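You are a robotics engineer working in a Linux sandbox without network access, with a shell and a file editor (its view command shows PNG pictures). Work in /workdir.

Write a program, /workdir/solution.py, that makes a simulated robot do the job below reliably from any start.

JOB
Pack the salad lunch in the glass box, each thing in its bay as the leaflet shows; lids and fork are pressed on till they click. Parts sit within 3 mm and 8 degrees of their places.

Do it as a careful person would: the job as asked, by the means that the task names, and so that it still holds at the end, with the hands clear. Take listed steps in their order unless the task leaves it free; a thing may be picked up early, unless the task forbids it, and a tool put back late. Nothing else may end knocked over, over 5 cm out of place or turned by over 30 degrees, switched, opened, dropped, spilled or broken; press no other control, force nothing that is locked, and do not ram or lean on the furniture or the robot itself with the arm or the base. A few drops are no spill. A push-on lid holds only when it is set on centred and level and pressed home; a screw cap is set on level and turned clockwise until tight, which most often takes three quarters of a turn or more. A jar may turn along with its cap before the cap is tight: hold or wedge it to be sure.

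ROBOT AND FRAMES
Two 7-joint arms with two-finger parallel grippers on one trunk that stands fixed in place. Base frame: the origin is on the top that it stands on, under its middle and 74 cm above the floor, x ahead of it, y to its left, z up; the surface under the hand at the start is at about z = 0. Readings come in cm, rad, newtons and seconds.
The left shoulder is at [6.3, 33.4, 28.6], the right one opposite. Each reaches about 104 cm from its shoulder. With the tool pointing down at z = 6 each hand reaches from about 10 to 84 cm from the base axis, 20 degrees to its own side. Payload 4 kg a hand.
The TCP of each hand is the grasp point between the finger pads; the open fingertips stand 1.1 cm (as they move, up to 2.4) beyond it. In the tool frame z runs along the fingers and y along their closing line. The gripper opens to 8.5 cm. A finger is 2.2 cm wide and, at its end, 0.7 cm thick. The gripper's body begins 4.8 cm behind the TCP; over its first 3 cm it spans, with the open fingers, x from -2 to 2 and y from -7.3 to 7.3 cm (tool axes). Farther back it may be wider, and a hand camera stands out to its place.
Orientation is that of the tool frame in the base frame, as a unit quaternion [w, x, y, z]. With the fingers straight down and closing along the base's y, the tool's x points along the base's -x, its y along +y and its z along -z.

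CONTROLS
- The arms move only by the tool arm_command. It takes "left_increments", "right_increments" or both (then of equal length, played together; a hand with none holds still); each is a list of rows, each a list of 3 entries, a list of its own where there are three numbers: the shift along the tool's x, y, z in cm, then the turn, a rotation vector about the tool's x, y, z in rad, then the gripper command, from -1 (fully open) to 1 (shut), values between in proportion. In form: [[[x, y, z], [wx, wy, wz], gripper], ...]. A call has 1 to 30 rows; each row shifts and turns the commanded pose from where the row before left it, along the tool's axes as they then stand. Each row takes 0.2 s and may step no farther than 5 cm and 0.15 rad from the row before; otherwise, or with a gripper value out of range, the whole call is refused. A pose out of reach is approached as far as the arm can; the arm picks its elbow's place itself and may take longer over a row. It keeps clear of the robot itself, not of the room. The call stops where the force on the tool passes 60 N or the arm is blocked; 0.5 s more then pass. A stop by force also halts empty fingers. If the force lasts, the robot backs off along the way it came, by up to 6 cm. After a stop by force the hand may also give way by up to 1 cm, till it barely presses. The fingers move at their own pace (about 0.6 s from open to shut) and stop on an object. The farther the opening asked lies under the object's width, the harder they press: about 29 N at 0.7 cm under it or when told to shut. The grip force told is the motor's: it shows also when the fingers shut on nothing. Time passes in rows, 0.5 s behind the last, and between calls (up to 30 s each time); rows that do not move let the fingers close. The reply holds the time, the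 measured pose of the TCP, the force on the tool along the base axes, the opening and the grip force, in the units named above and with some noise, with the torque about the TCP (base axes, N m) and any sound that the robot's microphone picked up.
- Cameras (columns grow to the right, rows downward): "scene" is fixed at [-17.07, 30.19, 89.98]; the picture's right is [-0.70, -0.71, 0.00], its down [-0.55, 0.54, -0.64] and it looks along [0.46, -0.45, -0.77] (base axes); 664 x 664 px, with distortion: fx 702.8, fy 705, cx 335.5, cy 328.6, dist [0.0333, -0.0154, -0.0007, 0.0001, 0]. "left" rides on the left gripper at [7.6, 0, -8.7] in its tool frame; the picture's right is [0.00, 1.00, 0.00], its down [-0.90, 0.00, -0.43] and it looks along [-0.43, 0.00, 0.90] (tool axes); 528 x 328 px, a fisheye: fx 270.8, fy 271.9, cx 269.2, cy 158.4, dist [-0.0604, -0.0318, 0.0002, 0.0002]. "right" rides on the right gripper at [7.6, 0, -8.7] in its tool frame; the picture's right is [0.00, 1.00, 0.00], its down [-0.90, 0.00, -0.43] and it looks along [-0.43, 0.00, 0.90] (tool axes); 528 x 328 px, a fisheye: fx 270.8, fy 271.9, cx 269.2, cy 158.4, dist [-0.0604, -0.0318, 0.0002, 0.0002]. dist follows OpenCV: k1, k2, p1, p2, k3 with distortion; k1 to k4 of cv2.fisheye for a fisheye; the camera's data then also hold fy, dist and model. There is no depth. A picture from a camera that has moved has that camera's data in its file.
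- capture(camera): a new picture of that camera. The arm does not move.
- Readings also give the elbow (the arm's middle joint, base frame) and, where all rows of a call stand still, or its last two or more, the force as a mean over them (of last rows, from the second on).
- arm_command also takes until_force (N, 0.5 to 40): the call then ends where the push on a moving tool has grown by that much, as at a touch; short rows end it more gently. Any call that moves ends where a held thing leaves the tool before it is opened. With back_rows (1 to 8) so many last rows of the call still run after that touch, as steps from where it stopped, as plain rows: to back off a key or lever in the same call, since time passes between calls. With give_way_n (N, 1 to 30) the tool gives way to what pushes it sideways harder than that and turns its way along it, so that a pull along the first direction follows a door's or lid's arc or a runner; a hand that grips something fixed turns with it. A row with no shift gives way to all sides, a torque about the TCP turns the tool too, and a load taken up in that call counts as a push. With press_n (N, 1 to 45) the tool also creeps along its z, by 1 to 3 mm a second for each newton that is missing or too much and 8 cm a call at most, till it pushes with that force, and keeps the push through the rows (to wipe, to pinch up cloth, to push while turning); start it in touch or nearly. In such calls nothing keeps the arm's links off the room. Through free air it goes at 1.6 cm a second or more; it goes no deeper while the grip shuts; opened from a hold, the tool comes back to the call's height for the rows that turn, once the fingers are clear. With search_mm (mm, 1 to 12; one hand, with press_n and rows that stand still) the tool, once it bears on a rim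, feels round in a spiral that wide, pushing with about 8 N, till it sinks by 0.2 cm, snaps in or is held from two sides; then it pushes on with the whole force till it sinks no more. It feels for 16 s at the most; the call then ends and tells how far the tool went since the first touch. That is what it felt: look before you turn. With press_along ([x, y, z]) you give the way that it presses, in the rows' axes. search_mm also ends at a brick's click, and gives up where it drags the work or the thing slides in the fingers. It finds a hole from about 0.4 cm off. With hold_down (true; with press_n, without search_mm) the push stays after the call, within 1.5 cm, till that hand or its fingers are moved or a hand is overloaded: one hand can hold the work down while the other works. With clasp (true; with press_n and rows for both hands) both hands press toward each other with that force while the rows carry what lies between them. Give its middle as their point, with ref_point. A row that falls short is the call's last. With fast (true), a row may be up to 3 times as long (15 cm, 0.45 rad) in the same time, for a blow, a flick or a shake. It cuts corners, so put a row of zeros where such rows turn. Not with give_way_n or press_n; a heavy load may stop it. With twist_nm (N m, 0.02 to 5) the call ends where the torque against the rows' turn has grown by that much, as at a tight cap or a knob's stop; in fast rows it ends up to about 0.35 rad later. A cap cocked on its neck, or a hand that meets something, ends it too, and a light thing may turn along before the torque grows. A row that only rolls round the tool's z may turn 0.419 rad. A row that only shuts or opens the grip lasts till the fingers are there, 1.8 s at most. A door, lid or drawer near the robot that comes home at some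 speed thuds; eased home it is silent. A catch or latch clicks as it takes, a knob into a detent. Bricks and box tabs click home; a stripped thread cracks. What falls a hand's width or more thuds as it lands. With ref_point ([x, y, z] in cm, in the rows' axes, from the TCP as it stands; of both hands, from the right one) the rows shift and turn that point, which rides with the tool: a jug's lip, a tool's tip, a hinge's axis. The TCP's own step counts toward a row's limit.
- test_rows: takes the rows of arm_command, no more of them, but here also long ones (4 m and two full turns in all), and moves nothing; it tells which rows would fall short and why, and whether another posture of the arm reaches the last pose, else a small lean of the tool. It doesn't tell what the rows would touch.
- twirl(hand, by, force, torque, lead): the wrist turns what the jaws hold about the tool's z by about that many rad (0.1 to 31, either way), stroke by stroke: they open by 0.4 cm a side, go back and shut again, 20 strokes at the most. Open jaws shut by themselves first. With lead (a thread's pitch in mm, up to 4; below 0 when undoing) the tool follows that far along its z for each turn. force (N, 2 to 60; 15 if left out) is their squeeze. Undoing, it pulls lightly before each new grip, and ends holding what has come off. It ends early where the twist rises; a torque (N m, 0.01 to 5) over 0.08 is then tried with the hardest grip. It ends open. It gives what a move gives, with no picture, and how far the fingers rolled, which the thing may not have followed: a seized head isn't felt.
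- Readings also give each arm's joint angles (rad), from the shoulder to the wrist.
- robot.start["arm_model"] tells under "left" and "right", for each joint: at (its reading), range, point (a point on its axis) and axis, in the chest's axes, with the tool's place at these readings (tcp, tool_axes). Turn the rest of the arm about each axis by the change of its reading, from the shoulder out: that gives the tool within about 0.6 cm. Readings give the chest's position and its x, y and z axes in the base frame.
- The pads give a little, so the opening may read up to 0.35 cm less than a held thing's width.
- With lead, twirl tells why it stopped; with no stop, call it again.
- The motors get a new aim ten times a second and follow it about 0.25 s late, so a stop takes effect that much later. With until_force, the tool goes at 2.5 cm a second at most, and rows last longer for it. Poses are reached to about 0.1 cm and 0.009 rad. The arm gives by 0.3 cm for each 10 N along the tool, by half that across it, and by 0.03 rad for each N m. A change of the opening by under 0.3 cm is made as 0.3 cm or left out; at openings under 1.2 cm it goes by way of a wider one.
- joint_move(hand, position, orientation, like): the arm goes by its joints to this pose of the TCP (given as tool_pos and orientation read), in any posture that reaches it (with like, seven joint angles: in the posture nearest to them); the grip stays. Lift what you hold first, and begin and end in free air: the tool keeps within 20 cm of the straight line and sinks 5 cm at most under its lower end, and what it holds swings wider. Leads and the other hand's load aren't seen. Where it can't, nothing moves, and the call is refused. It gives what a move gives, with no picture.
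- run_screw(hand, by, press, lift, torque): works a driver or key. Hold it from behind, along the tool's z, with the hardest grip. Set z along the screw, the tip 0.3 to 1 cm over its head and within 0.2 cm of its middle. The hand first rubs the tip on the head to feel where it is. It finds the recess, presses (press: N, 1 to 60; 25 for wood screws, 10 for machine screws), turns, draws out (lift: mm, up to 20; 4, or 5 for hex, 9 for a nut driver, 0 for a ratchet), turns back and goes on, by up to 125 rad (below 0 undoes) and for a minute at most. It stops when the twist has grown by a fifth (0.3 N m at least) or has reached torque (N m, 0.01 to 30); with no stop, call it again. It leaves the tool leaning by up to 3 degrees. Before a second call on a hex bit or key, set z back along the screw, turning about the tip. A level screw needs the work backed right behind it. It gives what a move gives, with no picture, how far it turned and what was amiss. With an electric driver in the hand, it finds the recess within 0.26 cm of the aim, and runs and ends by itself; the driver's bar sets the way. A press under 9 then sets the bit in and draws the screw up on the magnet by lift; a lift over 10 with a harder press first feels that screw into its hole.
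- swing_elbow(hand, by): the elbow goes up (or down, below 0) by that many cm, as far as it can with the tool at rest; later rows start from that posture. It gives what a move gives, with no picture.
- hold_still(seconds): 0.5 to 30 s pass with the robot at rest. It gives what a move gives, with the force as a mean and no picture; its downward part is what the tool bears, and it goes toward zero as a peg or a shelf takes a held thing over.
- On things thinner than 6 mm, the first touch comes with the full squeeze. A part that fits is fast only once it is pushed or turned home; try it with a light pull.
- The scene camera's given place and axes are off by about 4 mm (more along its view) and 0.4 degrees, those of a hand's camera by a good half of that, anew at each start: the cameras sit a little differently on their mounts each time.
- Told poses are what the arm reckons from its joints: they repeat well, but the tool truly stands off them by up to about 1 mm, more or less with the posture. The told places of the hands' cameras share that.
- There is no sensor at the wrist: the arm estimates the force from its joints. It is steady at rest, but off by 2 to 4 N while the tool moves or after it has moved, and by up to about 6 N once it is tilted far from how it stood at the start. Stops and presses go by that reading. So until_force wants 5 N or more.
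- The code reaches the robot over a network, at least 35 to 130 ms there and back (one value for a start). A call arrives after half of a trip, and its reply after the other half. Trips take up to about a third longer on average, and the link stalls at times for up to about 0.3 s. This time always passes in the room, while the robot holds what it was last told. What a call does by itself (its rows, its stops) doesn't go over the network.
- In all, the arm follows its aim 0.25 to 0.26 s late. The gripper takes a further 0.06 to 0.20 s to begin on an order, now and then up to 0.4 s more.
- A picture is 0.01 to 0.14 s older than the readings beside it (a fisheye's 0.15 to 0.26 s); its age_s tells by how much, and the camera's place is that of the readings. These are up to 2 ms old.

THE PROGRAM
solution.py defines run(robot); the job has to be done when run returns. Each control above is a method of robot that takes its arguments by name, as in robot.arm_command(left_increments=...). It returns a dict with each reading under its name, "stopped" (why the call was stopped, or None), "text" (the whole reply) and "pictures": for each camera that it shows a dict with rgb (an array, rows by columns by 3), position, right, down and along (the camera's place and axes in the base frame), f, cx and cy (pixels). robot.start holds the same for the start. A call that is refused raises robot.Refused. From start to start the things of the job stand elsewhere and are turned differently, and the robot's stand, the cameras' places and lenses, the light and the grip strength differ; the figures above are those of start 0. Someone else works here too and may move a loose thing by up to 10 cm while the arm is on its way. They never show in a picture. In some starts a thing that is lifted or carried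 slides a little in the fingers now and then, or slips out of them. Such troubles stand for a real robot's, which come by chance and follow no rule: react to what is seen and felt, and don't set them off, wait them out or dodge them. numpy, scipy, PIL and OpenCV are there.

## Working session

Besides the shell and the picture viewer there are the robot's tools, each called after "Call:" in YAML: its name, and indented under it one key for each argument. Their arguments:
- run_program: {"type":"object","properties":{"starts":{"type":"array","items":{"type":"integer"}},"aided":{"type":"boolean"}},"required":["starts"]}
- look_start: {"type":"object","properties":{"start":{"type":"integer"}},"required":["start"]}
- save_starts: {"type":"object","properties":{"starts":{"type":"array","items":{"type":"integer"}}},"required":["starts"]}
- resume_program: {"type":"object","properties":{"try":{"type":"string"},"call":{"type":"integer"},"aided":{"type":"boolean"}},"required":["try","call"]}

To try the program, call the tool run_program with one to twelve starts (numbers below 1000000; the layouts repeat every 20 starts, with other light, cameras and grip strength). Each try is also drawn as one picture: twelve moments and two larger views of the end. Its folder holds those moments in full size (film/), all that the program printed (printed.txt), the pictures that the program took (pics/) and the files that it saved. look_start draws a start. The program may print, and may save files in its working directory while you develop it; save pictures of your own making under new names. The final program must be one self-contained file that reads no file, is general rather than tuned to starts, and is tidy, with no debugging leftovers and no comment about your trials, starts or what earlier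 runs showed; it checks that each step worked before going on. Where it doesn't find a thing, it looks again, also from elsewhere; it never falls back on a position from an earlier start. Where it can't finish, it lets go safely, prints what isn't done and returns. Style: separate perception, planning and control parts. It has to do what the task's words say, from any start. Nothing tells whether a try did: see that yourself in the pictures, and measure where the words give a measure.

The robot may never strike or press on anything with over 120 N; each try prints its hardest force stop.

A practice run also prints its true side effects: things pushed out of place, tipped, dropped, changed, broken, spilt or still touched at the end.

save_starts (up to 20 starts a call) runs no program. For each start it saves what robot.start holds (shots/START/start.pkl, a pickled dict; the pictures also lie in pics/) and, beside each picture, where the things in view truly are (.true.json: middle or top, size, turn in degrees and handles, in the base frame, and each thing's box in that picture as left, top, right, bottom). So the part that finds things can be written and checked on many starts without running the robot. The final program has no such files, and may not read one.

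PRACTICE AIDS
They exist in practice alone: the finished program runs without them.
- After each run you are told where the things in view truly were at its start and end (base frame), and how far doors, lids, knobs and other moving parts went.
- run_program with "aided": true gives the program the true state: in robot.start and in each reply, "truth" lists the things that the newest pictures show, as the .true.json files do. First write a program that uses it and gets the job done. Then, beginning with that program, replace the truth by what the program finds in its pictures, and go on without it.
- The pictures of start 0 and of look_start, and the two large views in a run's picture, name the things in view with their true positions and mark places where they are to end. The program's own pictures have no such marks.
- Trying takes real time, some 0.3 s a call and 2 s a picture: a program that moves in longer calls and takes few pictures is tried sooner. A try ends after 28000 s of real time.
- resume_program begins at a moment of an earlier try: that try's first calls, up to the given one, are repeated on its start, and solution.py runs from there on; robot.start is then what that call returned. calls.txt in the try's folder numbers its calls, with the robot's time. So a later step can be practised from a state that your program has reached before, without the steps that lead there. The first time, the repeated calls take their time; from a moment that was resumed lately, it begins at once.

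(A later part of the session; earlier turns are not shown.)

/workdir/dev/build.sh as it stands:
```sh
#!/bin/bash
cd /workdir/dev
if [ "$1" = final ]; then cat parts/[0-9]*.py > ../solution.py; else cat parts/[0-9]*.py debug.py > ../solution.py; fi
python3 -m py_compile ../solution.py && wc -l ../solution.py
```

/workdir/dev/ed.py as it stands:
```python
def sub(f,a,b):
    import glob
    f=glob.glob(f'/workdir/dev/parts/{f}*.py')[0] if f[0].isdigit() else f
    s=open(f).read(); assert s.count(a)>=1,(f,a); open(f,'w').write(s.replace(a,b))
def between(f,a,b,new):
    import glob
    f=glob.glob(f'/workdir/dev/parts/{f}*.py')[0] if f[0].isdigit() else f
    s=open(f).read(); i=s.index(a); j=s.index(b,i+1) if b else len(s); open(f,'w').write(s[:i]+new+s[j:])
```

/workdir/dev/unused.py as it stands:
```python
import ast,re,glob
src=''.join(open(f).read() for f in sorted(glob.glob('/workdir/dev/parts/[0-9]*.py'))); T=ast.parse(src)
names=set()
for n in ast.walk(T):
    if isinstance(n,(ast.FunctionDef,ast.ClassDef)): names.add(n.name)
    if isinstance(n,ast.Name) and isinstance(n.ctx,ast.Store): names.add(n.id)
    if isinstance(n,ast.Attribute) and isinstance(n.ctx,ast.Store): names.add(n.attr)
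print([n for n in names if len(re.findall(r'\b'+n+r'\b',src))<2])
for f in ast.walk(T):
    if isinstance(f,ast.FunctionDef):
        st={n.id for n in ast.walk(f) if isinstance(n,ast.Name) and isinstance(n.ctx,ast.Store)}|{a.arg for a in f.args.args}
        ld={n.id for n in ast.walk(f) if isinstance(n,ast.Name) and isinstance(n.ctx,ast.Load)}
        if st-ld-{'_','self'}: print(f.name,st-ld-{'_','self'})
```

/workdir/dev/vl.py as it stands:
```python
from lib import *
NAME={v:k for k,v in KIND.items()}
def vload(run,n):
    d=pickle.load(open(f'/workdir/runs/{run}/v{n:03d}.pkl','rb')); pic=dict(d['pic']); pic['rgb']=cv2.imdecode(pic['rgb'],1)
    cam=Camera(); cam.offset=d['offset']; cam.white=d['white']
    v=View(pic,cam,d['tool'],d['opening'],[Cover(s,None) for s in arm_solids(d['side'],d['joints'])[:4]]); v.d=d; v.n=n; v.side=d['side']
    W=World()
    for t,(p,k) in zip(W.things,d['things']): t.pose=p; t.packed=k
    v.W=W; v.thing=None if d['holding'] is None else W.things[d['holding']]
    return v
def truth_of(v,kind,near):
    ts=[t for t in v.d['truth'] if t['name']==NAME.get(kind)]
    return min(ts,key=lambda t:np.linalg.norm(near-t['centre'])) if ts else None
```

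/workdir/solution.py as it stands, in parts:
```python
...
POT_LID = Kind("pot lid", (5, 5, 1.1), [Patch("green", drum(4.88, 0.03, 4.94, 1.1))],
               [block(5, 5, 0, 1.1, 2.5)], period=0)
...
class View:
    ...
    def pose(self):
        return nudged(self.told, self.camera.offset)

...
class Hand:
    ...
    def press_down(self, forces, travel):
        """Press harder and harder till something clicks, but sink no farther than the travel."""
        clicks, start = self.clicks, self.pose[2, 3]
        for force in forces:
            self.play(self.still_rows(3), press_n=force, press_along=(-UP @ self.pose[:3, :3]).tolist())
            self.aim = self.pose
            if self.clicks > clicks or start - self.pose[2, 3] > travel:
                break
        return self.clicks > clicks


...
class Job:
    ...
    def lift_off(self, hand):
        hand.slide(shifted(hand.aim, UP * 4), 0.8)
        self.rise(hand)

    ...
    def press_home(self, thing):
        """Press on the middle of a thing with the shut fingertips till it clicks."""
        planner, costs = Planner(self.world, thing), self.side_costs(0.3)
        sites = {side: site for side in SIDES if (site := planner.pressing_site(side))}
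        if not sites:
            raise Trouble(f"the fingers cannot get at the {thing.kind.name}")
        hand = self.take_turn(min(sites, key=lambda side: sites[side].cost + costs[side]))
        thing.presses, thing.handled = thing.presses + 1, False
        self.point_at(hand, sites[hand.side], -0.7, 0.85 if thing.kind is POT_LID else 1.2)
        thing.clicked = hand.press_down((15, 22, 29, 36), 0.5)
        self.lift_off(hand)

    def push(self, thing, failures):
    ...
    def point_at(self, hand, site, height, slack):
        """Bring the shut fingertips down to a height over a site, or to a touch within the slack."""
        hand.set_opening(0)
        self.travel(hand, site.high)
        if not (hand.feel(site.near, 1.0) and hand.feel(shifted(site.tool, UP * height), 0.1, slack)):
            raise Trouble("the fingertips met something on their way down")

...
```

```bash
cd /workdir/dev; cat parts/25_world.py; cat parts/10_geometry.py | head -60
```

```text
class Thing:
    """A thing on the table, with its pose as last seen (None while it is not found)."""

    def __init__(self, kind):
        self.kind, self.pose, self.origin = kind, None, None
        self.handled = self.dropped = self.packed = self.clicked = False
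        self.presses, self.misses, self.mistakes = 0, 0, []

    @property
    def middle(self):
        return transform(self.pose, self.kind.middle)

    def outside(self, x, y):
        """How far a point of the table lies outside of the thing's outline."""
        return (abs(transform(inverse(self.pose), (x, y, 0))[:2]) - self.kind.size[:2] / 2).max()

    def solids(self):
        return [solid.placed(self.pose) for solid in self.kind.solids]

    def covers(self):
        if self.kind is BOX:
            return [Cover(block(2.4, 10.4, 0, 0.15, x=x).placed(self.pose), "green") for x in (-7.6, 7.6)]
        return [] if self.kind in BOARDS else [Cover(solid, self.kind.material) for solid in self.solids()]


class World:
    """What is known about the things on the table. They are listed in the order of their search."""

    def __init__(self):
        kinds = [LEAFLET, BOX_LID, BOX, *BOARDS[::-1], LONG_DIVIDER, SHORT_DIVIDER, SHORT_DIVIDER,
                 POT_LID, POT_LID, LETTUCE, FORK, BACON, EGG, DRESSING]
        self.things = [Thing(kind) for kind in kinds]
        self.box, self.rails, self.lettuce_top = self.one(BOX), [], []

    def one(self, kind):
        return next(thing for thing in self.things if thing.kind is kind)

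    def known(self, *without):
        return [thing for thing in self.things if thing.pose is not None and thing not in without]

    def boards(self):
        return [thing for thing in self.known() if thing.kind in BOARDS]

    def in_box(self, thing):
        return self.box.outside(*thing.middle[:2]) < 0

    def covers(self, without=None):
        robot = MAST + [block(13, 13, 0, 36, 6, *SHOULDERS[side][:2]) for side in SIDES]
        return ([Cover(solid, None) for solid in robot]
                + [cover for thing in self.known(without) for cover in thing.covers()])

    def solids(self, *without):
        """All that stands up from the table and the boards."""
        return [solid for thing in self.known(*without) if thing.kind not in BOARDS
                for solid in thing.solids()] + self.rails

    def floors(self):
        """The table and the boards; these are taken a little larger than they are."""
        return TABLE + [block(*(board.kind.size[:2] + 0.5), 0, BOARD_TOP, 1.2).placed(board.pose)
                        for board in self.boards()]

    def floor_at(self, x, y):
        return BOARD_TOP if any(board.outside(x, y) < 0 for board in self.boards()) else 0.0

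    def supports(self, kind, x, y):
        """The heights on which a thing at this place may rest."""
        if kind in FIXTURES:
            return [0.0]
        if self.box.pose is not None and self.box.outside(x, y) < 0:
            return HEIGHTS_IN_BOX[kind]
        boards = [board.outside(x, y) for board in self.boards()]
        nearest, margin = min(boards) if len(boards) == len(BOARDS) else 0.0, kind.size[0] / 2 + 1
        return [0.0] * int(nearest > -margin) + [BOARD_TOP] * int(nearest < margin)

    def put(self, thing, pose):
        """Note a thing's pose. The box keeps the ends that it was given, and takes its contents along."""
        if thing is self.box and thing.pose is not None:
            if pose[:3, 0] @ thing.pose[:3, 0] < 0:
                pose = pose @ level(0, 0, 0, math.pi)
            for packed in (other for other in self.known() if other.packed):
                packed.pose = pose @ inverse(thing.pose) @ packed.pose
        thing.pose = pose

    def search(self, thing, views, count=5):
        """Find a thing anywhere in the views, but not where it was mistaken before.

        One that has been dropped may lie on top of others.
        """
        kind, covers, best, best_merit = thing.kind, self.covers(thing), None, 0.0
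        if thing is self.box:
            covers = [cover for other in self.known(thing) if not other.packed for cover in other.covers()]
        if kind in BOARDS:
            covers += [Cover(other.solids()[0], "board") for other in self.boards() if other is not thing]
        places = candidates(kind, views, covers, count + len(thing.mistakes))
        if thing.dropped:
            alike = [cover for cover in covers if cover.material in (None, kind.material)]
            places = candidates(kind, views, alike, 3, lying=kind in DIVIDERS) + places
            places += candidates(kind, views, covers, 8, lying=True) if kind is EGG else []
        for x, y, yaw in places:
            if any(math.dist((x, y), mistake[:2]) < 2 for mistake in thing.mistakes):
                continue
            found = settle(kind, x, y, yaw, self.supports(kind, x, y), views, covers)
            found = end_to_end(kind, found, best_views(views, transform(found.pose, kind.middle), 4), covers)
            merit = found.score * min(share_in_sight(kind, found.pose, views, covers) + 0.15, 1)
            if found.score > GOOD_FIT and merit > best_merit:
                best, best_merit = found, merit
            if best_merit > 0.65:
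                break
        if best:
            self.put(thing, best.pose)
        return best is not None

    def measure(self, thing, views):
        """Measure a thing near its last place. Every view has to agree with the result.

        A thing that the hand has just set down or pressed home is most likely as it was left, all the
        more so where other green things hide much of its outline.
        """
        kind, covers, (x, y, _) = thing.kind, self.covers(thing), thing.middle
        found = settle(kind, x, y, yaw_of(thing.pose), self.supports(kind, x, y), views, covers)
        found, enough = end_to_end(kind, found, views, covers), GOOD_FIT
        if thing.handled or thing.clicked:
            as_left = refit(kind, thing.pose, views, covers, RESTING, (5, 3, 2, 2))
            trust = 1.0 if thing.clicked else 0.25 if kind.material == "green" else 0.1
            if as_left.score > max(found.score - trust, FAIR_FIT):
                found, enough = as_left, FAIR_FIT
        checks = [fit(kind, found.pose, [view], covers, STILL, (2,)) for view in views]
        if found.score < enough or any(each.count > WELL_SEEN and each.score < enough / 2 for each in checks):
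            return False
        self.put(thing, right_way_round(kind, found.pose, views, self.lettuce_top))
        if kind is LETTUCE and not self.lettuce_top and thing.pose[2, 2] > 0.8:
            self.lettuce_top = leaf_patterns(thing.pose, views)
        return True

    def follow(self, thing, views):
        """Correct a thing's pose a little if the views show it well. False if it has gone.

        The dividers that sit in the box show where it is when its strips are covered.
        """
        views = [view for view in best_views(views, thing.middle, 3) if math.dist(view.eye, thing.middle) < 38]
        if not views:
            return True
        covers = covers_near(self.covers(thing), thing.kind, thing.pose, views)
        riders = [Rider(other.kind, inverse(thing.pose) @ other.pose, self.covers(other)) for other in self.known()
                  if thing is self.box and other.packed and other.kind in DIVIDERS]
        for spread, reaches in ((STILL * (2, 2, 1, 1, 1, 2), (5, 3, 2)), (RESTING, (12, 9, 6, 4, 3, 2))):
            found = refit(thing.kind, thing.pose, views, covers, spread, reaches, riders)
            if found.count < WELL_SEEN:
                return True
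            if found.score > GOOD_FIT:
                self.put(thing, found.pose)
            if found.score > POOR_FIT:
                return True
        return found.score > POOR_FIT / 2 and thing is self.box
"""Pack the salad lunch: dividers, food, pots, pot lids, box lid and fork, as the leaflet shows.

Lengths are in cm, angles in rad, forces in N. A pose is a 4 x 4 matrix. The frame of a thing has
its origin under its middle, x along its length and z up.
"""
import contextlib
import functools
import itertools
import math
from collections import deque, namedtuple

import cv2
import numpy as np
from scipy.sparse.csgraph import dijkstra
from scipy.spatial.distance import cdist
from scipy.spatial.transform import Rotation

# =============================================================================================
# Geometry
# =============================================================================================

UP = np.array([0.0, 0.0, 1.0])
DEG = math.pi / 180


def unit(v):
    return v / (np.linalg.norm(v, axis=-1, keepdims=True) + 1e-12)


def rotation(vector):
    return cv2.Rodrigues(np.asarray(vector, float))[0]


def rotation_vector(matrix):
    return Rotation.from_matrix(matrix).as_rotvec()


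def about_x(angle):
    c, s = math.cos(angle), math.sin(angle)
    return np.array([[1, 0, 0], [0, c, -s], [0, s, c]])


def about_y(angle):
    c, s = math.cos(angle), math.sin(angle)
    return np.array([[c, 0, s], [0, 1, 0], [-s, 0, c]])


def about_z(angle):
    c, s = math.cos(angle), math.sin(angle)
    return np.array([[c, -s, 0], [s, c, 0], [0, 0, 1]])


def frame(place=(0, 0, 0), axes=None):
    pose = np.eye(4)
    pose[:3, 3] = place
    if axes is not None:
        pose[:3, :3] = axes
    return pose
```

```bash
cd /workdir/dev; cat > /tmp/e.py <<'EOF'
from ed import *
sub('70','''        thing.presses, thing.handled = thing.presses + 1, False
        self.point_at(hand, sites[hand.side], -0.7, 0.85 if thing.kind is POT_LID else 1.2)
        thing.clicked = hand.press_down((15, 22, 29, 36), 0.5)
        self.lift_off(hand)
''','''        thing.presses, thing.handled, clicks = thing.presses + 1, False, hand.clicks
        try:
            self.point_at(hand, sites[hand.side], -0.7, 0.85 if thing.kind is POT_LID else 1.2)
            if hand.clicks == clicks:
                hand.press_down((15, 22, 29, 36), 0.5)
            self.lift_off(hand)
        finally:
            thing.clicked = hand.clicks > clicks
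''')
sub('60','''            if self.clicks > clicks or start - self.pose[2, 3] > travel:
                break
        return self.clicks > clicks
''','''            if self.clicks > clicks or start - self.pose[2, 3] > travel:
                break
''')
EOF
python3 - < /tmp/e.py; grep -n "press_down" parts/*.py; ./build.sh final; cp -r parts /tmp/parts_1515; python3 unused.py; awk 'length>120' parts/*.py; ls ../runs | tail -3; grep -n "truth\|open(" ../solution.py
```

```text
parts/60_hand.py:132:    def press_down(self, forces, travel):
parts/70_job.py:286:            hand.press_down((10, 15, 19, 23, 27), 0.25)
parts/70_job.py:322:                hand.press_down((15, 22, 29, 36), 0.5)
2268 ../solution.py
[]
034_start51
034_start52
034_start53
```

Call:
run_program:
  starts: [54,55,56,57,58,59,60,61,62,63]

```text
start 54: the program ran to its end; ended at 1409 s after 686 calls; force stops 0; side effects: none; picture: runs/035_start54/film.png
truly, at the start (base frame, cm): glass lunch box middle [30.4, 4.5, 3.2], turned 1.0 degrees; long divider middle [28.9, 43.5, 3.6], turned 0.0 degrees; short divider middle [28.9, 38.2, 3.6], turned 0.0 degrees; short divider middle [28.9, 32.9, 3.6], turned 0.0 degrees; lettuce chunk middle [31.7, 19.9, 3.1], turned 124.0 degrees; boiled egg half middle [21.7, 24.6, 2.3], turned -15.0 degrees; dressing pot middle [25.2, -4.9, 2.1], turned 9.0 degrees; bacon pot middle [18.1, -18.5, 2.9], turned -90.0 degrees; pot lid middle [-0.4, -22.3, 0.6], turned 91.0 degrees; pot lid middle [19.0, -29.0, 1.8], turned 157.0 degrees; lunch box lid middle [31.7, -23.0, 2.6], turned -90.0 degrees; travel fork middle [18.5, 37.8, 1.7], turned -88.0 degrees; lunch leaflet middle [53.4, 7.6, 13.3], turned -88.0 degrees; prep board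 middle [26.9, 33.0, 1.1], turned -90.0 degrees; prep board middle [26.9, -23.0, 0.6], turned -90.0 degrees
truly, at the end (base frame, cm): glass lunch box middle [30.4, 4.5, 3.2], turned 1.0 degrees; long divider middle [30.4, 4.5, 3.1], turned -89.0 degrees; short divider middle [25.5, 4.4, 3.1], turned 1.0 degrees; lettuce chunk middle [35.4, 1.4, 2.6], turned -180.0 degrees; dressing pot middle [25.6, 1.4, 2.4], turned 86.0 degrees; lunch box lid middle [30.4, 4.5, 7.1], turned 1.0 degrees; travel fork middle [30.4, 4.5, 8.2], turned -179.0 degrees; prep board middle [26.9, 33.0, 1.1], turned -90.0 degrees
The lunch is packed.

start 55: the program ran to its end; ended at 963 s after 510 calls; force stops 0; side effects: none; picture: runs/035_start55/film.png
truly, at the start (base frame, cm): glass lunch box middle [29.0, 11.1, 3.2], turned -98.0 degrees; long divider middle [34.4, 49.4, 3.6], turned -3.0 degrees; short divider middle [34.1, 44.1, 3.6], turned -3.0 degrees; short divider middle [33.8, 38.8, 3.6], turned -3.0 degrees; lettuce chunk middle [30.3, 28.6, 3.1], turned -114.0 degrees; boiled egg half middle [22.8, 31.7, 2.3], turned -105.0 degrees; dressing pot middle [23.1, -6.0, 2.9], turned -90.0 degrees; bacon pot middle [23.1, -13.5, 2.9], turned -90.0 degrees; pot lid middle [15.3, -21.8, 0.6], turned -124.0 degrees; pot lid middle [25.0, -29.7, 1.8], turned -135.0 degrees; lunch box lid middle [36.7, -18.0, 2.6], turned -90.0 degrees; travel fork middle [23.7, 44.3, 1.7], turned -91.0 degrees; lunch leaflet middle [57.7, 17.6, 13.3], turned -85.0 degrees; prep board middle [31.9, -18.0, 0.6], turned -90.0 degrees; prep board middle [31.8, 39.0, 1.1], turned -93.0 degrees
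truly, at the end (base frame, cm): glass lunch box middle [29.0, 11.1, 3.2], turned -98.0 degrees; short divider middle [29.6, 15.9, 3.1], turned -98.0 degrees; lettuce chunk middle [32.9, 15.4, 2.6], turned -98.0 degrees; boiled egg half middle [26.4, 16.4, 1.8], turned -97.0 degrees; lunch box lid middle [29.0, 11.1, 7.1], turned -98.0 degrees; travel fork middle [29.0, 11.1, 8.2], turned -98.0 degrees; prep board middle [31.8, 39.0, 1.1], turned -93.0 degrees
Trying again, since the lettuce has moved.
Trying again, since the lettuce is not where it was.
The lunch is packed.

start 56: the program ran to its end; ended at 1177 s after 574 calls; force stops 0; side effects: none; picture: runs/035_start56/film.png
truly, at the start (base frame, cm): glass lunch box middle [23.9, 3.2, 3.2], turned 9.0 degrees; long divider middle [29.9, 43.0, 3.6], turned -8.0 degrees; short divider middle [29.1, 37.8, 3.6], turned -8.0 degrees; short divider middle [28.3, 32.5, 3.6], turned -8.0 degrees; lettuce chunk middle [28.5, 20.6, 3.1], turned 113.0 degrees; boiled egg half middle [18.5, 20.8, 2.3], turned -122.0 degrees; dressing pot middle [26.5, -9.9, 2.9], turned -134.0 degrees; bacon pot middle [34.8, -14.3, 2.9], turned -9.0 degrees; pot lid middle [8.2, -23.6, 0.6], turned -149.0 degrees; pot lid middle [18.1, -34.6, 1.8], turned -90.0 degrees; lunch box lid middle [32.1, -33.1, 2.6], turned -100.0 degrees; travel fork middle [18.7, 38.9, 1.7], turned -96.0 degrees; lunch leaflet middle [53.2, 12.2, 13.3], turned -92.0 degrees; prep board middle [26.3, 32.9, 1.1], turned -98.0 degrees; prep board middle [26.9, -23.0, 0.6], turned -90.0 degrees
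truly, at the end (base frame, cm): glass lunch box middle [23.9, 3.2, 3.2], turned 9.0 degrees; short divider middle [19.1, 2.4, 3.1], turned 9.0 degrees; lettuce chunk middle [29.2, 0.7, 2.6], turned -171.0 degrees; dressing pot middle [19.7, -0.8, 2.4], turned -89.0 degrees; lunch box lid middle [23.9, 3.2, 7.1], turned 9.0 degrees; travel fork middle [23.9, 3.2, 8.2], turned -171.0 degrees; prep board middle [26.3, 32.9, 1.1], turned -98.0 degrees
Trying again, since the egg has moved.
Trying again, since the egg is not where it was.
Trying again, since a move was refused: it found no way there; nothing moved.
The lunch is packed.

start 57: the program ran to its end; ended at 1133 s after 571 calls; force stops 0; side effects: none; picture: runs/035_start57/film.png
truly, at the start (base frame, cm): glass lunch box middle [27.7, 9.9, 3.2], turned -86.0 degrees; long divider middle [36.7, 49.2, 3.6], turned -10.0 degrees; short divider middle [35.7, 44.0, 3.6], turned -10.0 degrees; short divider middle [34.8, 38.8, 3.6], turned -10.0 degrees; lettuce chunk middle [44.9, 34.6, 2.8], turned -1.0 degrees; boiled egg half middle [31.3, 27.3, 2.3], turned 38.0 degrees; dressing pot middle [22.6, -5.0, 2.9], turned 115.0 degrees; bacon pot middle [43.2, -8.6, 2.9], turned 131.0 degrees; pot lid middle [19.6, -17.1, 1.8], turned -50.0 degrees; pot lid middle [23.1, -29.6, 1.8], turned -90.0 degrees; lunch box lid middle [40.4, -24.9, 2.5], turned 100.0 degrees; travel fork middle [25.4, 45.4, 1.7], turned -98.0 degrees; prep board middle [32.8, 39.2, 1.1], turned -100.0 degrees; lunch leaflet middle [58.9, 9.7, 13.3], turned -92.0 degrees; prep board middle [31.9, -18.0, 0.6], turned -90.0 degrees
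truly, at the end (base frame, cm): glass lunch box middle [27.7, 10.0, 3.2], turned -86.0 degrees; short divider middle [27.4, 14.8, 3.1], turned -86.0 degrees; lettuce chunk middle [30.6, 15.1, 2.6], turned -86.0 degrees; lunch box lid middle [27.7, 10.0, 7.1], turned -86.0 degrees; travel fork middle [27.7, 10.0, 8.2], turned -86.0 degrees; prep board middle [32.8, 39.2, 1.1], turned -100.0 degrees
Trying again, since the egg has moved.
Trying again, since the egg is not where it was.
The lunch is packed.

start 58: the program ran to its end; ended at 1056 s after 527 calls; force stops 0; side effects: none; picture: runs/035_start58/film.png
truly, at the start (base frame, cm): glass lunch box middle [25.3, 4.9, 3.2], turned -142.0 degrees; long divider middle [33.9, 43.5, 3.6], turned 0.0 degrees; short divider middle [33.9, 38.2, 3.6], turned 0.0 degrees; short divider middle [33.9, 32.9, 3.6], turned 0.0 degrees; lettuce chunk middle [45.1, 28.8, 2.7], turned -154.0 degrees; boiled egg half middle [29.4, 27.9, 2.3], turned -170.0 degrees; dressing pot middle [23.1, -11.0, 2.9], turned -90.0 degrees; bacon pot middle [24.4, -17.6, 2.9], turned 72.0 degrees; pot lid middle [18.4, -27.3, 1.4], turned 74.0 degrees; pot lid middle [23.1, -34.6, 1.8], turned -90.0 degrees; lunch box lid middle [42.0, -28.8, 2.6], turned 42.0 degrees; travel fork middle [22.5, 40.7, 1.7], turned -92.0 degrees; lunch leaflet middle [60.5, 12.2, 13.3], turned -90.0 degrees; prep board middle [31.9, 33.0, 1.1], turned -90.0 degrees; prep board middle [31.9, -23.0, 0.6], turned -90.0 degrees
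truly, at the end (base frame, cm): glass lunch box middle [25.3, 4.9, 3.2], turned -142.0 degrees; lunch box lid middle [25.3, 4.9, 7.1], turned 37.0 degrees; travel fork middle [25.3, 4.9, 8.2], turned -143.0 degrees; prep board middle [31.9, 33.0, 1.1], turned -90.0 degrees
The lunch is packed.

start 59: the program ran to its end; ended at 1361 s after 680 calls; force stops 0; side effects: none; picture: runs/035_start59/film.png
truly, at the start (base frame, cm): glass lunch box middle [26.8, 2.2, 3.2], turned 179.0 degrees; long divider middle [33.9, 43.5, 3.6], turned 0.0 degrees; short divider middle [33.9, 38.2, 3.6], turned 0.0 degrees; short divider middle [33.9, 32.9, 3.6], turned 0.0 degrees; lettuce chunk middle [37.8, 20.8, 3.1], turned 125.0 degrees; boiled egg half middle [29.0, 17.1, 1.3], turned 10.0 degrees; dressing pot middle [23.1, -11.0, 2.9], turned -90.0 degrees; bacon pot middle [24.7, -18.2, 2.9], turned -14.0 degrees; pot lid middle [20.7, -26.6, 1.8], turned -90.0 degrees; pot lid middle [23.1, -34.6, 1.8], turned -90.0 degrees; lunch box lid middle [42.8, -30.9, 2.5], turned -54.0 degrees; travel fork middle [23.3, 43.7, 1.7], turned -106.0 degrees; lunch leaflet middle [58.1, 16.8, 13.3], turned -88.0 degrees; prep board middle [31.9, -23.0, 0.6], turned -90.0 degrees; prep board middle [31.9, 33.0, 1.1], turned -90.0 degrees
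truly, at the end (base frame, cm): glass lunch box middle [26.9, 2.2, 3.2], turned 179.0 degrees; long divider middle [26.9, 2.2, 3.1], turned -91.0 degrees; short divider middle [31.7, 2.1, 3.1], turned 0.0 degrees; short divider middle [22.0, 2.2, 3.1], turned -1.0 degrees; boiled egg half middle [22.1, -1.0, 1.8], turned 0.0 degrees; bacon pot middle [31.7, -1.0, 2.4], turned 83.0 degrees; pot lid middle [31.7, -1.0, 3.9], turned -29.0 degrees; lunch box lid middle [26.9, 2.2, 7.1], turned 179.0 degrees; travel fork middle [26.9, 2.2, 8.2], turned 0.0 degrees; prep board middle [31.9, 33.0, 1.1], turned -90.0 degrees
Trying again, since the arm stopped: stopped in row 6 (left hand): the held thing left the tool; the commanded pose is now the measured one.
Trying again, since the arm stopped: stopped (left hand): the held thing left the tool; the commanded pose is now the measured one.
The lunch is packed.

start 60: the program ran to its end; ended at 1003 s after 516 calls; force stops 0; side effects: none; picture: runs/035_start60/film.png
truly, at the start (base frame, cm): glass lunch box middle [29.4, -9.6, 3.2], turned 170.0 degrees; long divider middle [34.8, 28.0, 3.6], turned 1.0 degrees; short divider middle [34.9, 22.7, 3.6], turned 1.0 degrees; short divider middle [34.9, 17.4, 3.6], turned 1.0 degrees; lettuce chunk middle [37.0, 7.8, 3.1], turned 17.0 degrees; boiled egg half middle [29.4, 4.4, 2.3], turned 101.0 degrees; dressing pot middle [22.6, -25.6, 2.9], turned -91.0 degrees; bacon pot middle [22.5, -33.1, 2.9], turned -91.0 degrees; pot lid middle [19.9, -41.8, 1.8], turned -26.0 degrees; pot lid middle [30.0, -32.5, 1.8], turned 86.0 degrees; lunch box lid middle [38.7, -48.5, 2.6], turned -147.0 degrees; travel fork middle [24.4, 22.2, 1.7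], turned -87.0 degrees; lunch leaflet middle [58.3, -11.8, 13.3], turned -89.0 degrees; prep board middle [31.3, -37.7, 0.6], turned -91.0 degrees; prep board middle [32.9, 17.5, 1.1], turned -89.0 degrees
truly, at the end (base frame, cm): glass lunch box middle [29.4, -9.6, 3.2], turned 170.0 degrees; long divider middle [29.4, -9.5, 3.1], turned 80.0 degrees; short divider middle [24.6, -8.7, 3.1], turned 170.0 degrees; lettuce chunk middle [25.3, -5.6, 2.6], turned -11.0 degrees; boiled egg half middle [24.1, -11.9, 1.8], turned -11.0 degrees; lunch box lid middle [29.4, -9.6, 7.1], turned 170.0 degrees; travel fork middle [29.4, -9.6, 8.2], turned -11.0 degrees; prep board middle [31.3, -37.7, 0.6], turned -91.0 degrees
The lunch is packed.

start 61: the program ran to its end; ended at 1025 s after 499 calls; force stops 0; side effects: none; picture: runs/035_start61/film.png
truly, at the start (base frame, cm): glass lunch box middle [28.2, -1.8, 3.2], turned -170.0 degrees; long divider middle [37.0, 38.9, 3.6], turned -8.0 degrees; short divider middle [36.2, 33.7, 3.6], turned -8.0 degrees; short divider middle [35.5, 28.4, 3.6], turned -8.0 degrees; lettuce chunk middle [44.8, 16.7, 2.8], turned -15.0 degrees; boiled egg half middle [23.1, 18.2, 2.3], turned -51.0 degrees; dressing pot middle [23.1, -16.0, 2.9], turned -90.0 degrees; bacon pot middle [23.1, -23.5, 2.9], turned -90.0 degrees; pot lid middle [13.6, -25.0, 0.6], turned 154.0 degrees; pot lid middle [24.2, -31.2, 1.8], turned 83.0 degrees; lunch box lid middle [40.8, -33.8, 2.6], turned 27.0 degrees; travel fork middle [25.9, 34.7, 1.7], turned -96.0 degrees; lunch leaflet middle [60.5, 2.5, 13.3], turned -89.0 degrees; prep board middle [31.9, -28.0, 0.6], turned -90.0 degrees; prep board middle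 [33.5, 28.8, 1.1], turned -98.0 degrees
truly, at the end (base frame, cm): glass lunch box middle [28.2, -1.8, 3.2], turned -170.0 degrees; long divider middle [28.3, -1.8, 3.1], turned -80.0 degrees; short divider middle [23.4, -2.7, 3.1], turned 10.0 degrees; lettuce chunk middle [33.5, -4.2, 2.6], turned -171.0 degrees; dressing pot middle [24.1, -5.8, 2.4], turned -22.0 degrees; pot lid middle [24.1, -5.8, 3.9], turned -3.0 degrees; lunch box lid middle [28.2, -1.8, 7.1], turned -170.0 degrees; travel fork middle [28.2, -1.8, 8.2], turned -170.0 degrees
The lunch is packed.

start 62: the program ran to its end; ended at 956 s after 473 calls; force stops 0; side effects: none; picture: runs/035_start62/film.png
truly, at the start (base frame, cm): glass lunch box middle [28.9, 10.5, 3.2], turned -90.0 degrees; long divider middle [33.9, 49.1, 3.6], turned 2.0 degrees; short divider middle [34.1, 43.8, 3.6], turned 2.0 degrees; short divider middle [34.4, 38.5, 3.6], turned 2.0 degrees; lettuce chunk middle [39.4, 27.3, 3.1], turned 83.0 degrees; boiled egg half middle [29.1, 25.9, 2.3], turned -133.0 degrees; dressing pot middle [37.0, -3.7, 2.9], turned 81.0 degrees; bacon pot middle [26.9, -9.2, 2.9], turned -116.0 degrees; pot lid middle [8.5, -16.3, 0.6], turned 154.0 degrees; pot lid middle [28.9, -18.9, 1.8], turned -164.0 degrees; lunch box lid middle [42.9, -26.1, 2.4], turned 92.0 degrees; travel fork middle [23.7, 43.0, 1.7], turned -86.0 degrees; prep board middle [32.3, 38.6, 1.1], turned -88.0 degrees; lunch leaflet middle [59.0, 14.0, 13.3], turned -93.0 degrees; prep board middle [32.9, -18.0, 0.6], turned -93.0 degrees
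truly, at the end (base frame, cm): glass lunch box middle [28.9, 10.5, 3.2], turned -90.0 degrees; lunch box lid middle [28.9, 10.5, 7.1], turned -90.0 degrees; travel fork middle [28.9, 10.5, 8.2], turned -90.0 degrees; prep board middle [32.3, 38.6, 1.1], turned -88.0 degrees
The lunch is packed.

start 63: the program ran to its end; ended at 998 s after 498 calls; force stops 0; side effects: none; picture: runs/035_start63/film.png
truly, at the start (base frame, cm): glass lunch box middle [28.4, 4.7, 3.2], turned -162.0 degrees; long divider middle [30.6, 46.3, 3.6], turned -8.0 degrees; short divider middle [29.9, 41.0, 3.6], turned -8.0 degrees; short divider middle [29.2, 35.8, 3.6], turned -8.0 degrees; lettuce chunk middle [37.0, 26.7, 3.1], turned -44.0 degrees; boiled egg half middle [22.8, 23.4, 2.3], turned -3.0 degrees; dressing pot middle [18.1, -11.0, 2.9], turned -90.0 degrees; bacon pot middle [20.0, -26.6, 2.9], turned -1.0 degrees; pot lid middle [8.1, -23.4, 0.6], turned -155.0 degrees; pot lid middle [18.1, -34.6, 1.8], turned -90.0 degrees; lunch box lid middle [31.7, -23.0, 2.6], turned -90.0 degrees; travel fork middle [19.5, 42.0, 1.7], turned -95.0 degrees; lunch leaflet middle [54.4, 4.9, 13.3], turned -90.0 degrees; prep board middle [26.9, -23.0, 0.6], turned -90.0 degrees; prep board middle [27.3, 36.1, 1.1], turned -98.0 degrees
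truly, at the end (base frame, cm): glass lunch box middle [28.4, 4.7, 3.2], turned -162.0 degrees; short divider middle [23.8, 3.2, 3.1], turned 18.0 degrees; dressing pot middle [24.9, 0.2, 2.4], turned 33.0 degrees; lunch box lid middle [28.4, 4.7, 7.1], turned 18.0 degrees; travel fork middle [28.4, 4.7, 8.2], turned -162.0 degrees; prep board middle [27.3, 36.1, 1.1], turned -98.0 degrees
The lunch is packed.
```

View /workdir/runs/035_start54/film.png

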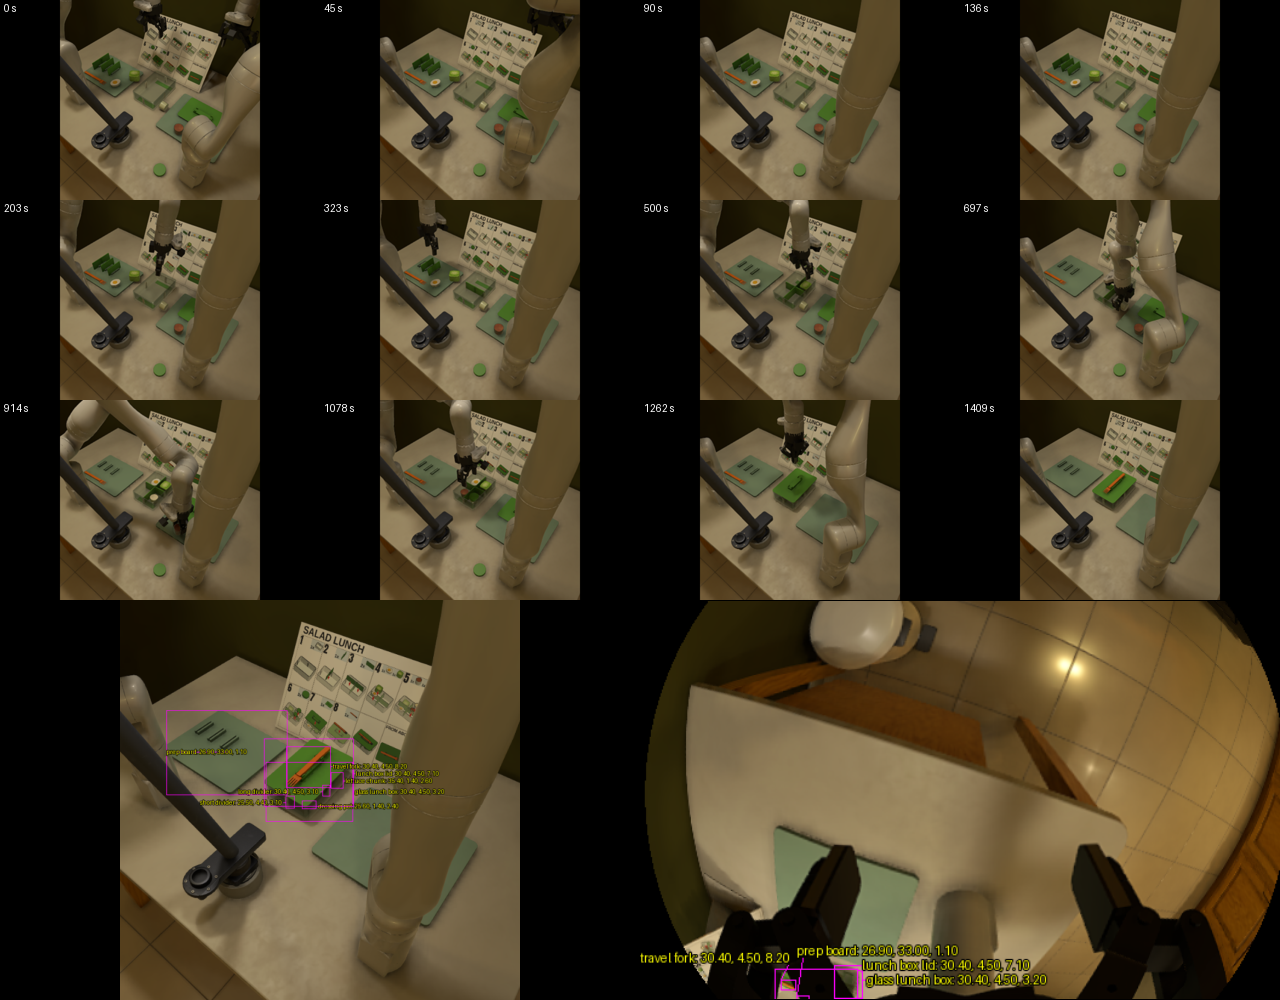

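```bash
cd /workdir; cp solution.py /tmp/solution_035.py; ls runs/035_start54 runs/035_start54/film; ls runs/035_start54/pics | head; ls runs/035_start54/pics | wc -l; ls start0 start0/pics; ls shots | head -30
```

```text
runs/035_start54:
calls.txt
film
film.png
pics
printed.txt
solution.py

runs/035_start54/film:
00_0s.png
01_45s.png
02_90s.png
03_136s.png
04_203s.png
05_323s.png
06_500s.png
07_697s.png
08_914s.png
09_1078s.png
10_1262s.png
11_1409s.png
000_left.json
000_left.png
000_right.json
000_right.png
000_scene.json
000_scene.png
008_left.json
008_left.png
011_left.json
011_left.png
250
start0:
pics

start0/pics:
000_left.json
000_left.png
000_right.json
000_right.png
000_scene.json
000_scene.png
0
1
10
11
12
13
14
15
16
17
18
19
2
3
4
5
6
7
8
9
```

```bash
cd /workdir/dev; ./build.sh; cat fin.py
```

```text
2349 ../solution.py
from vl import *
import re
for run in sorted(glob.glob('/workdir/runs/'+sys.argv[1]+'_*')):
    last={}; box=None
    for f in sorted(glob.glob(run+'/v*.pkl')):
        T=pickle.load(open(f,'rb'))['truth']; b=[t for t in T if t['name']=='glass lunch box']
        if not b: continue
        B=tpose(b[0])
        if B[1,0]>0: B=B@level(0,0,0,math.pi)
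        if box is not None and B[:3,0]@box[:3,0]<0: B=B@level(0,0,0,math.pi)
        box=B
        for t in T:
            k=KIND.get(t['name'])
            if k in (None,BOX): continue
            p=transform(inverse(B),t['centre'])
            if abs(p[0])<9 and abs(p[1])<6 and p[2]<8.4: last[(k.name,np.sign(p[0]) if k in(SHORT_DIVIDER,POT_LID) else 0,np.sign(p[1]) if k is POT_LID else 0)]=(p,t['yaw']*DEG-yaw_of(B),t['tilt'])
    out=[]
    for (n,_,_),(p,y,tl) in last.items():
        ref={'long divider':(0,0),'short divider':(4.87,0),'box lid':(0,0),'fork':(0,0)}.get(n,(4.83,3.18))
        d=abs(p[:2])-ref; out.append(f"{n.split()[0][:3]}{n.split()[-1][0]} {np.linalg.norm(d):.2f}"+('*' if np.linalg.norm(d)>.22 else '')+(f' t{tl}' if tl>2 else ''))
    print(run.split('_')[-1],' '.join(out))
```

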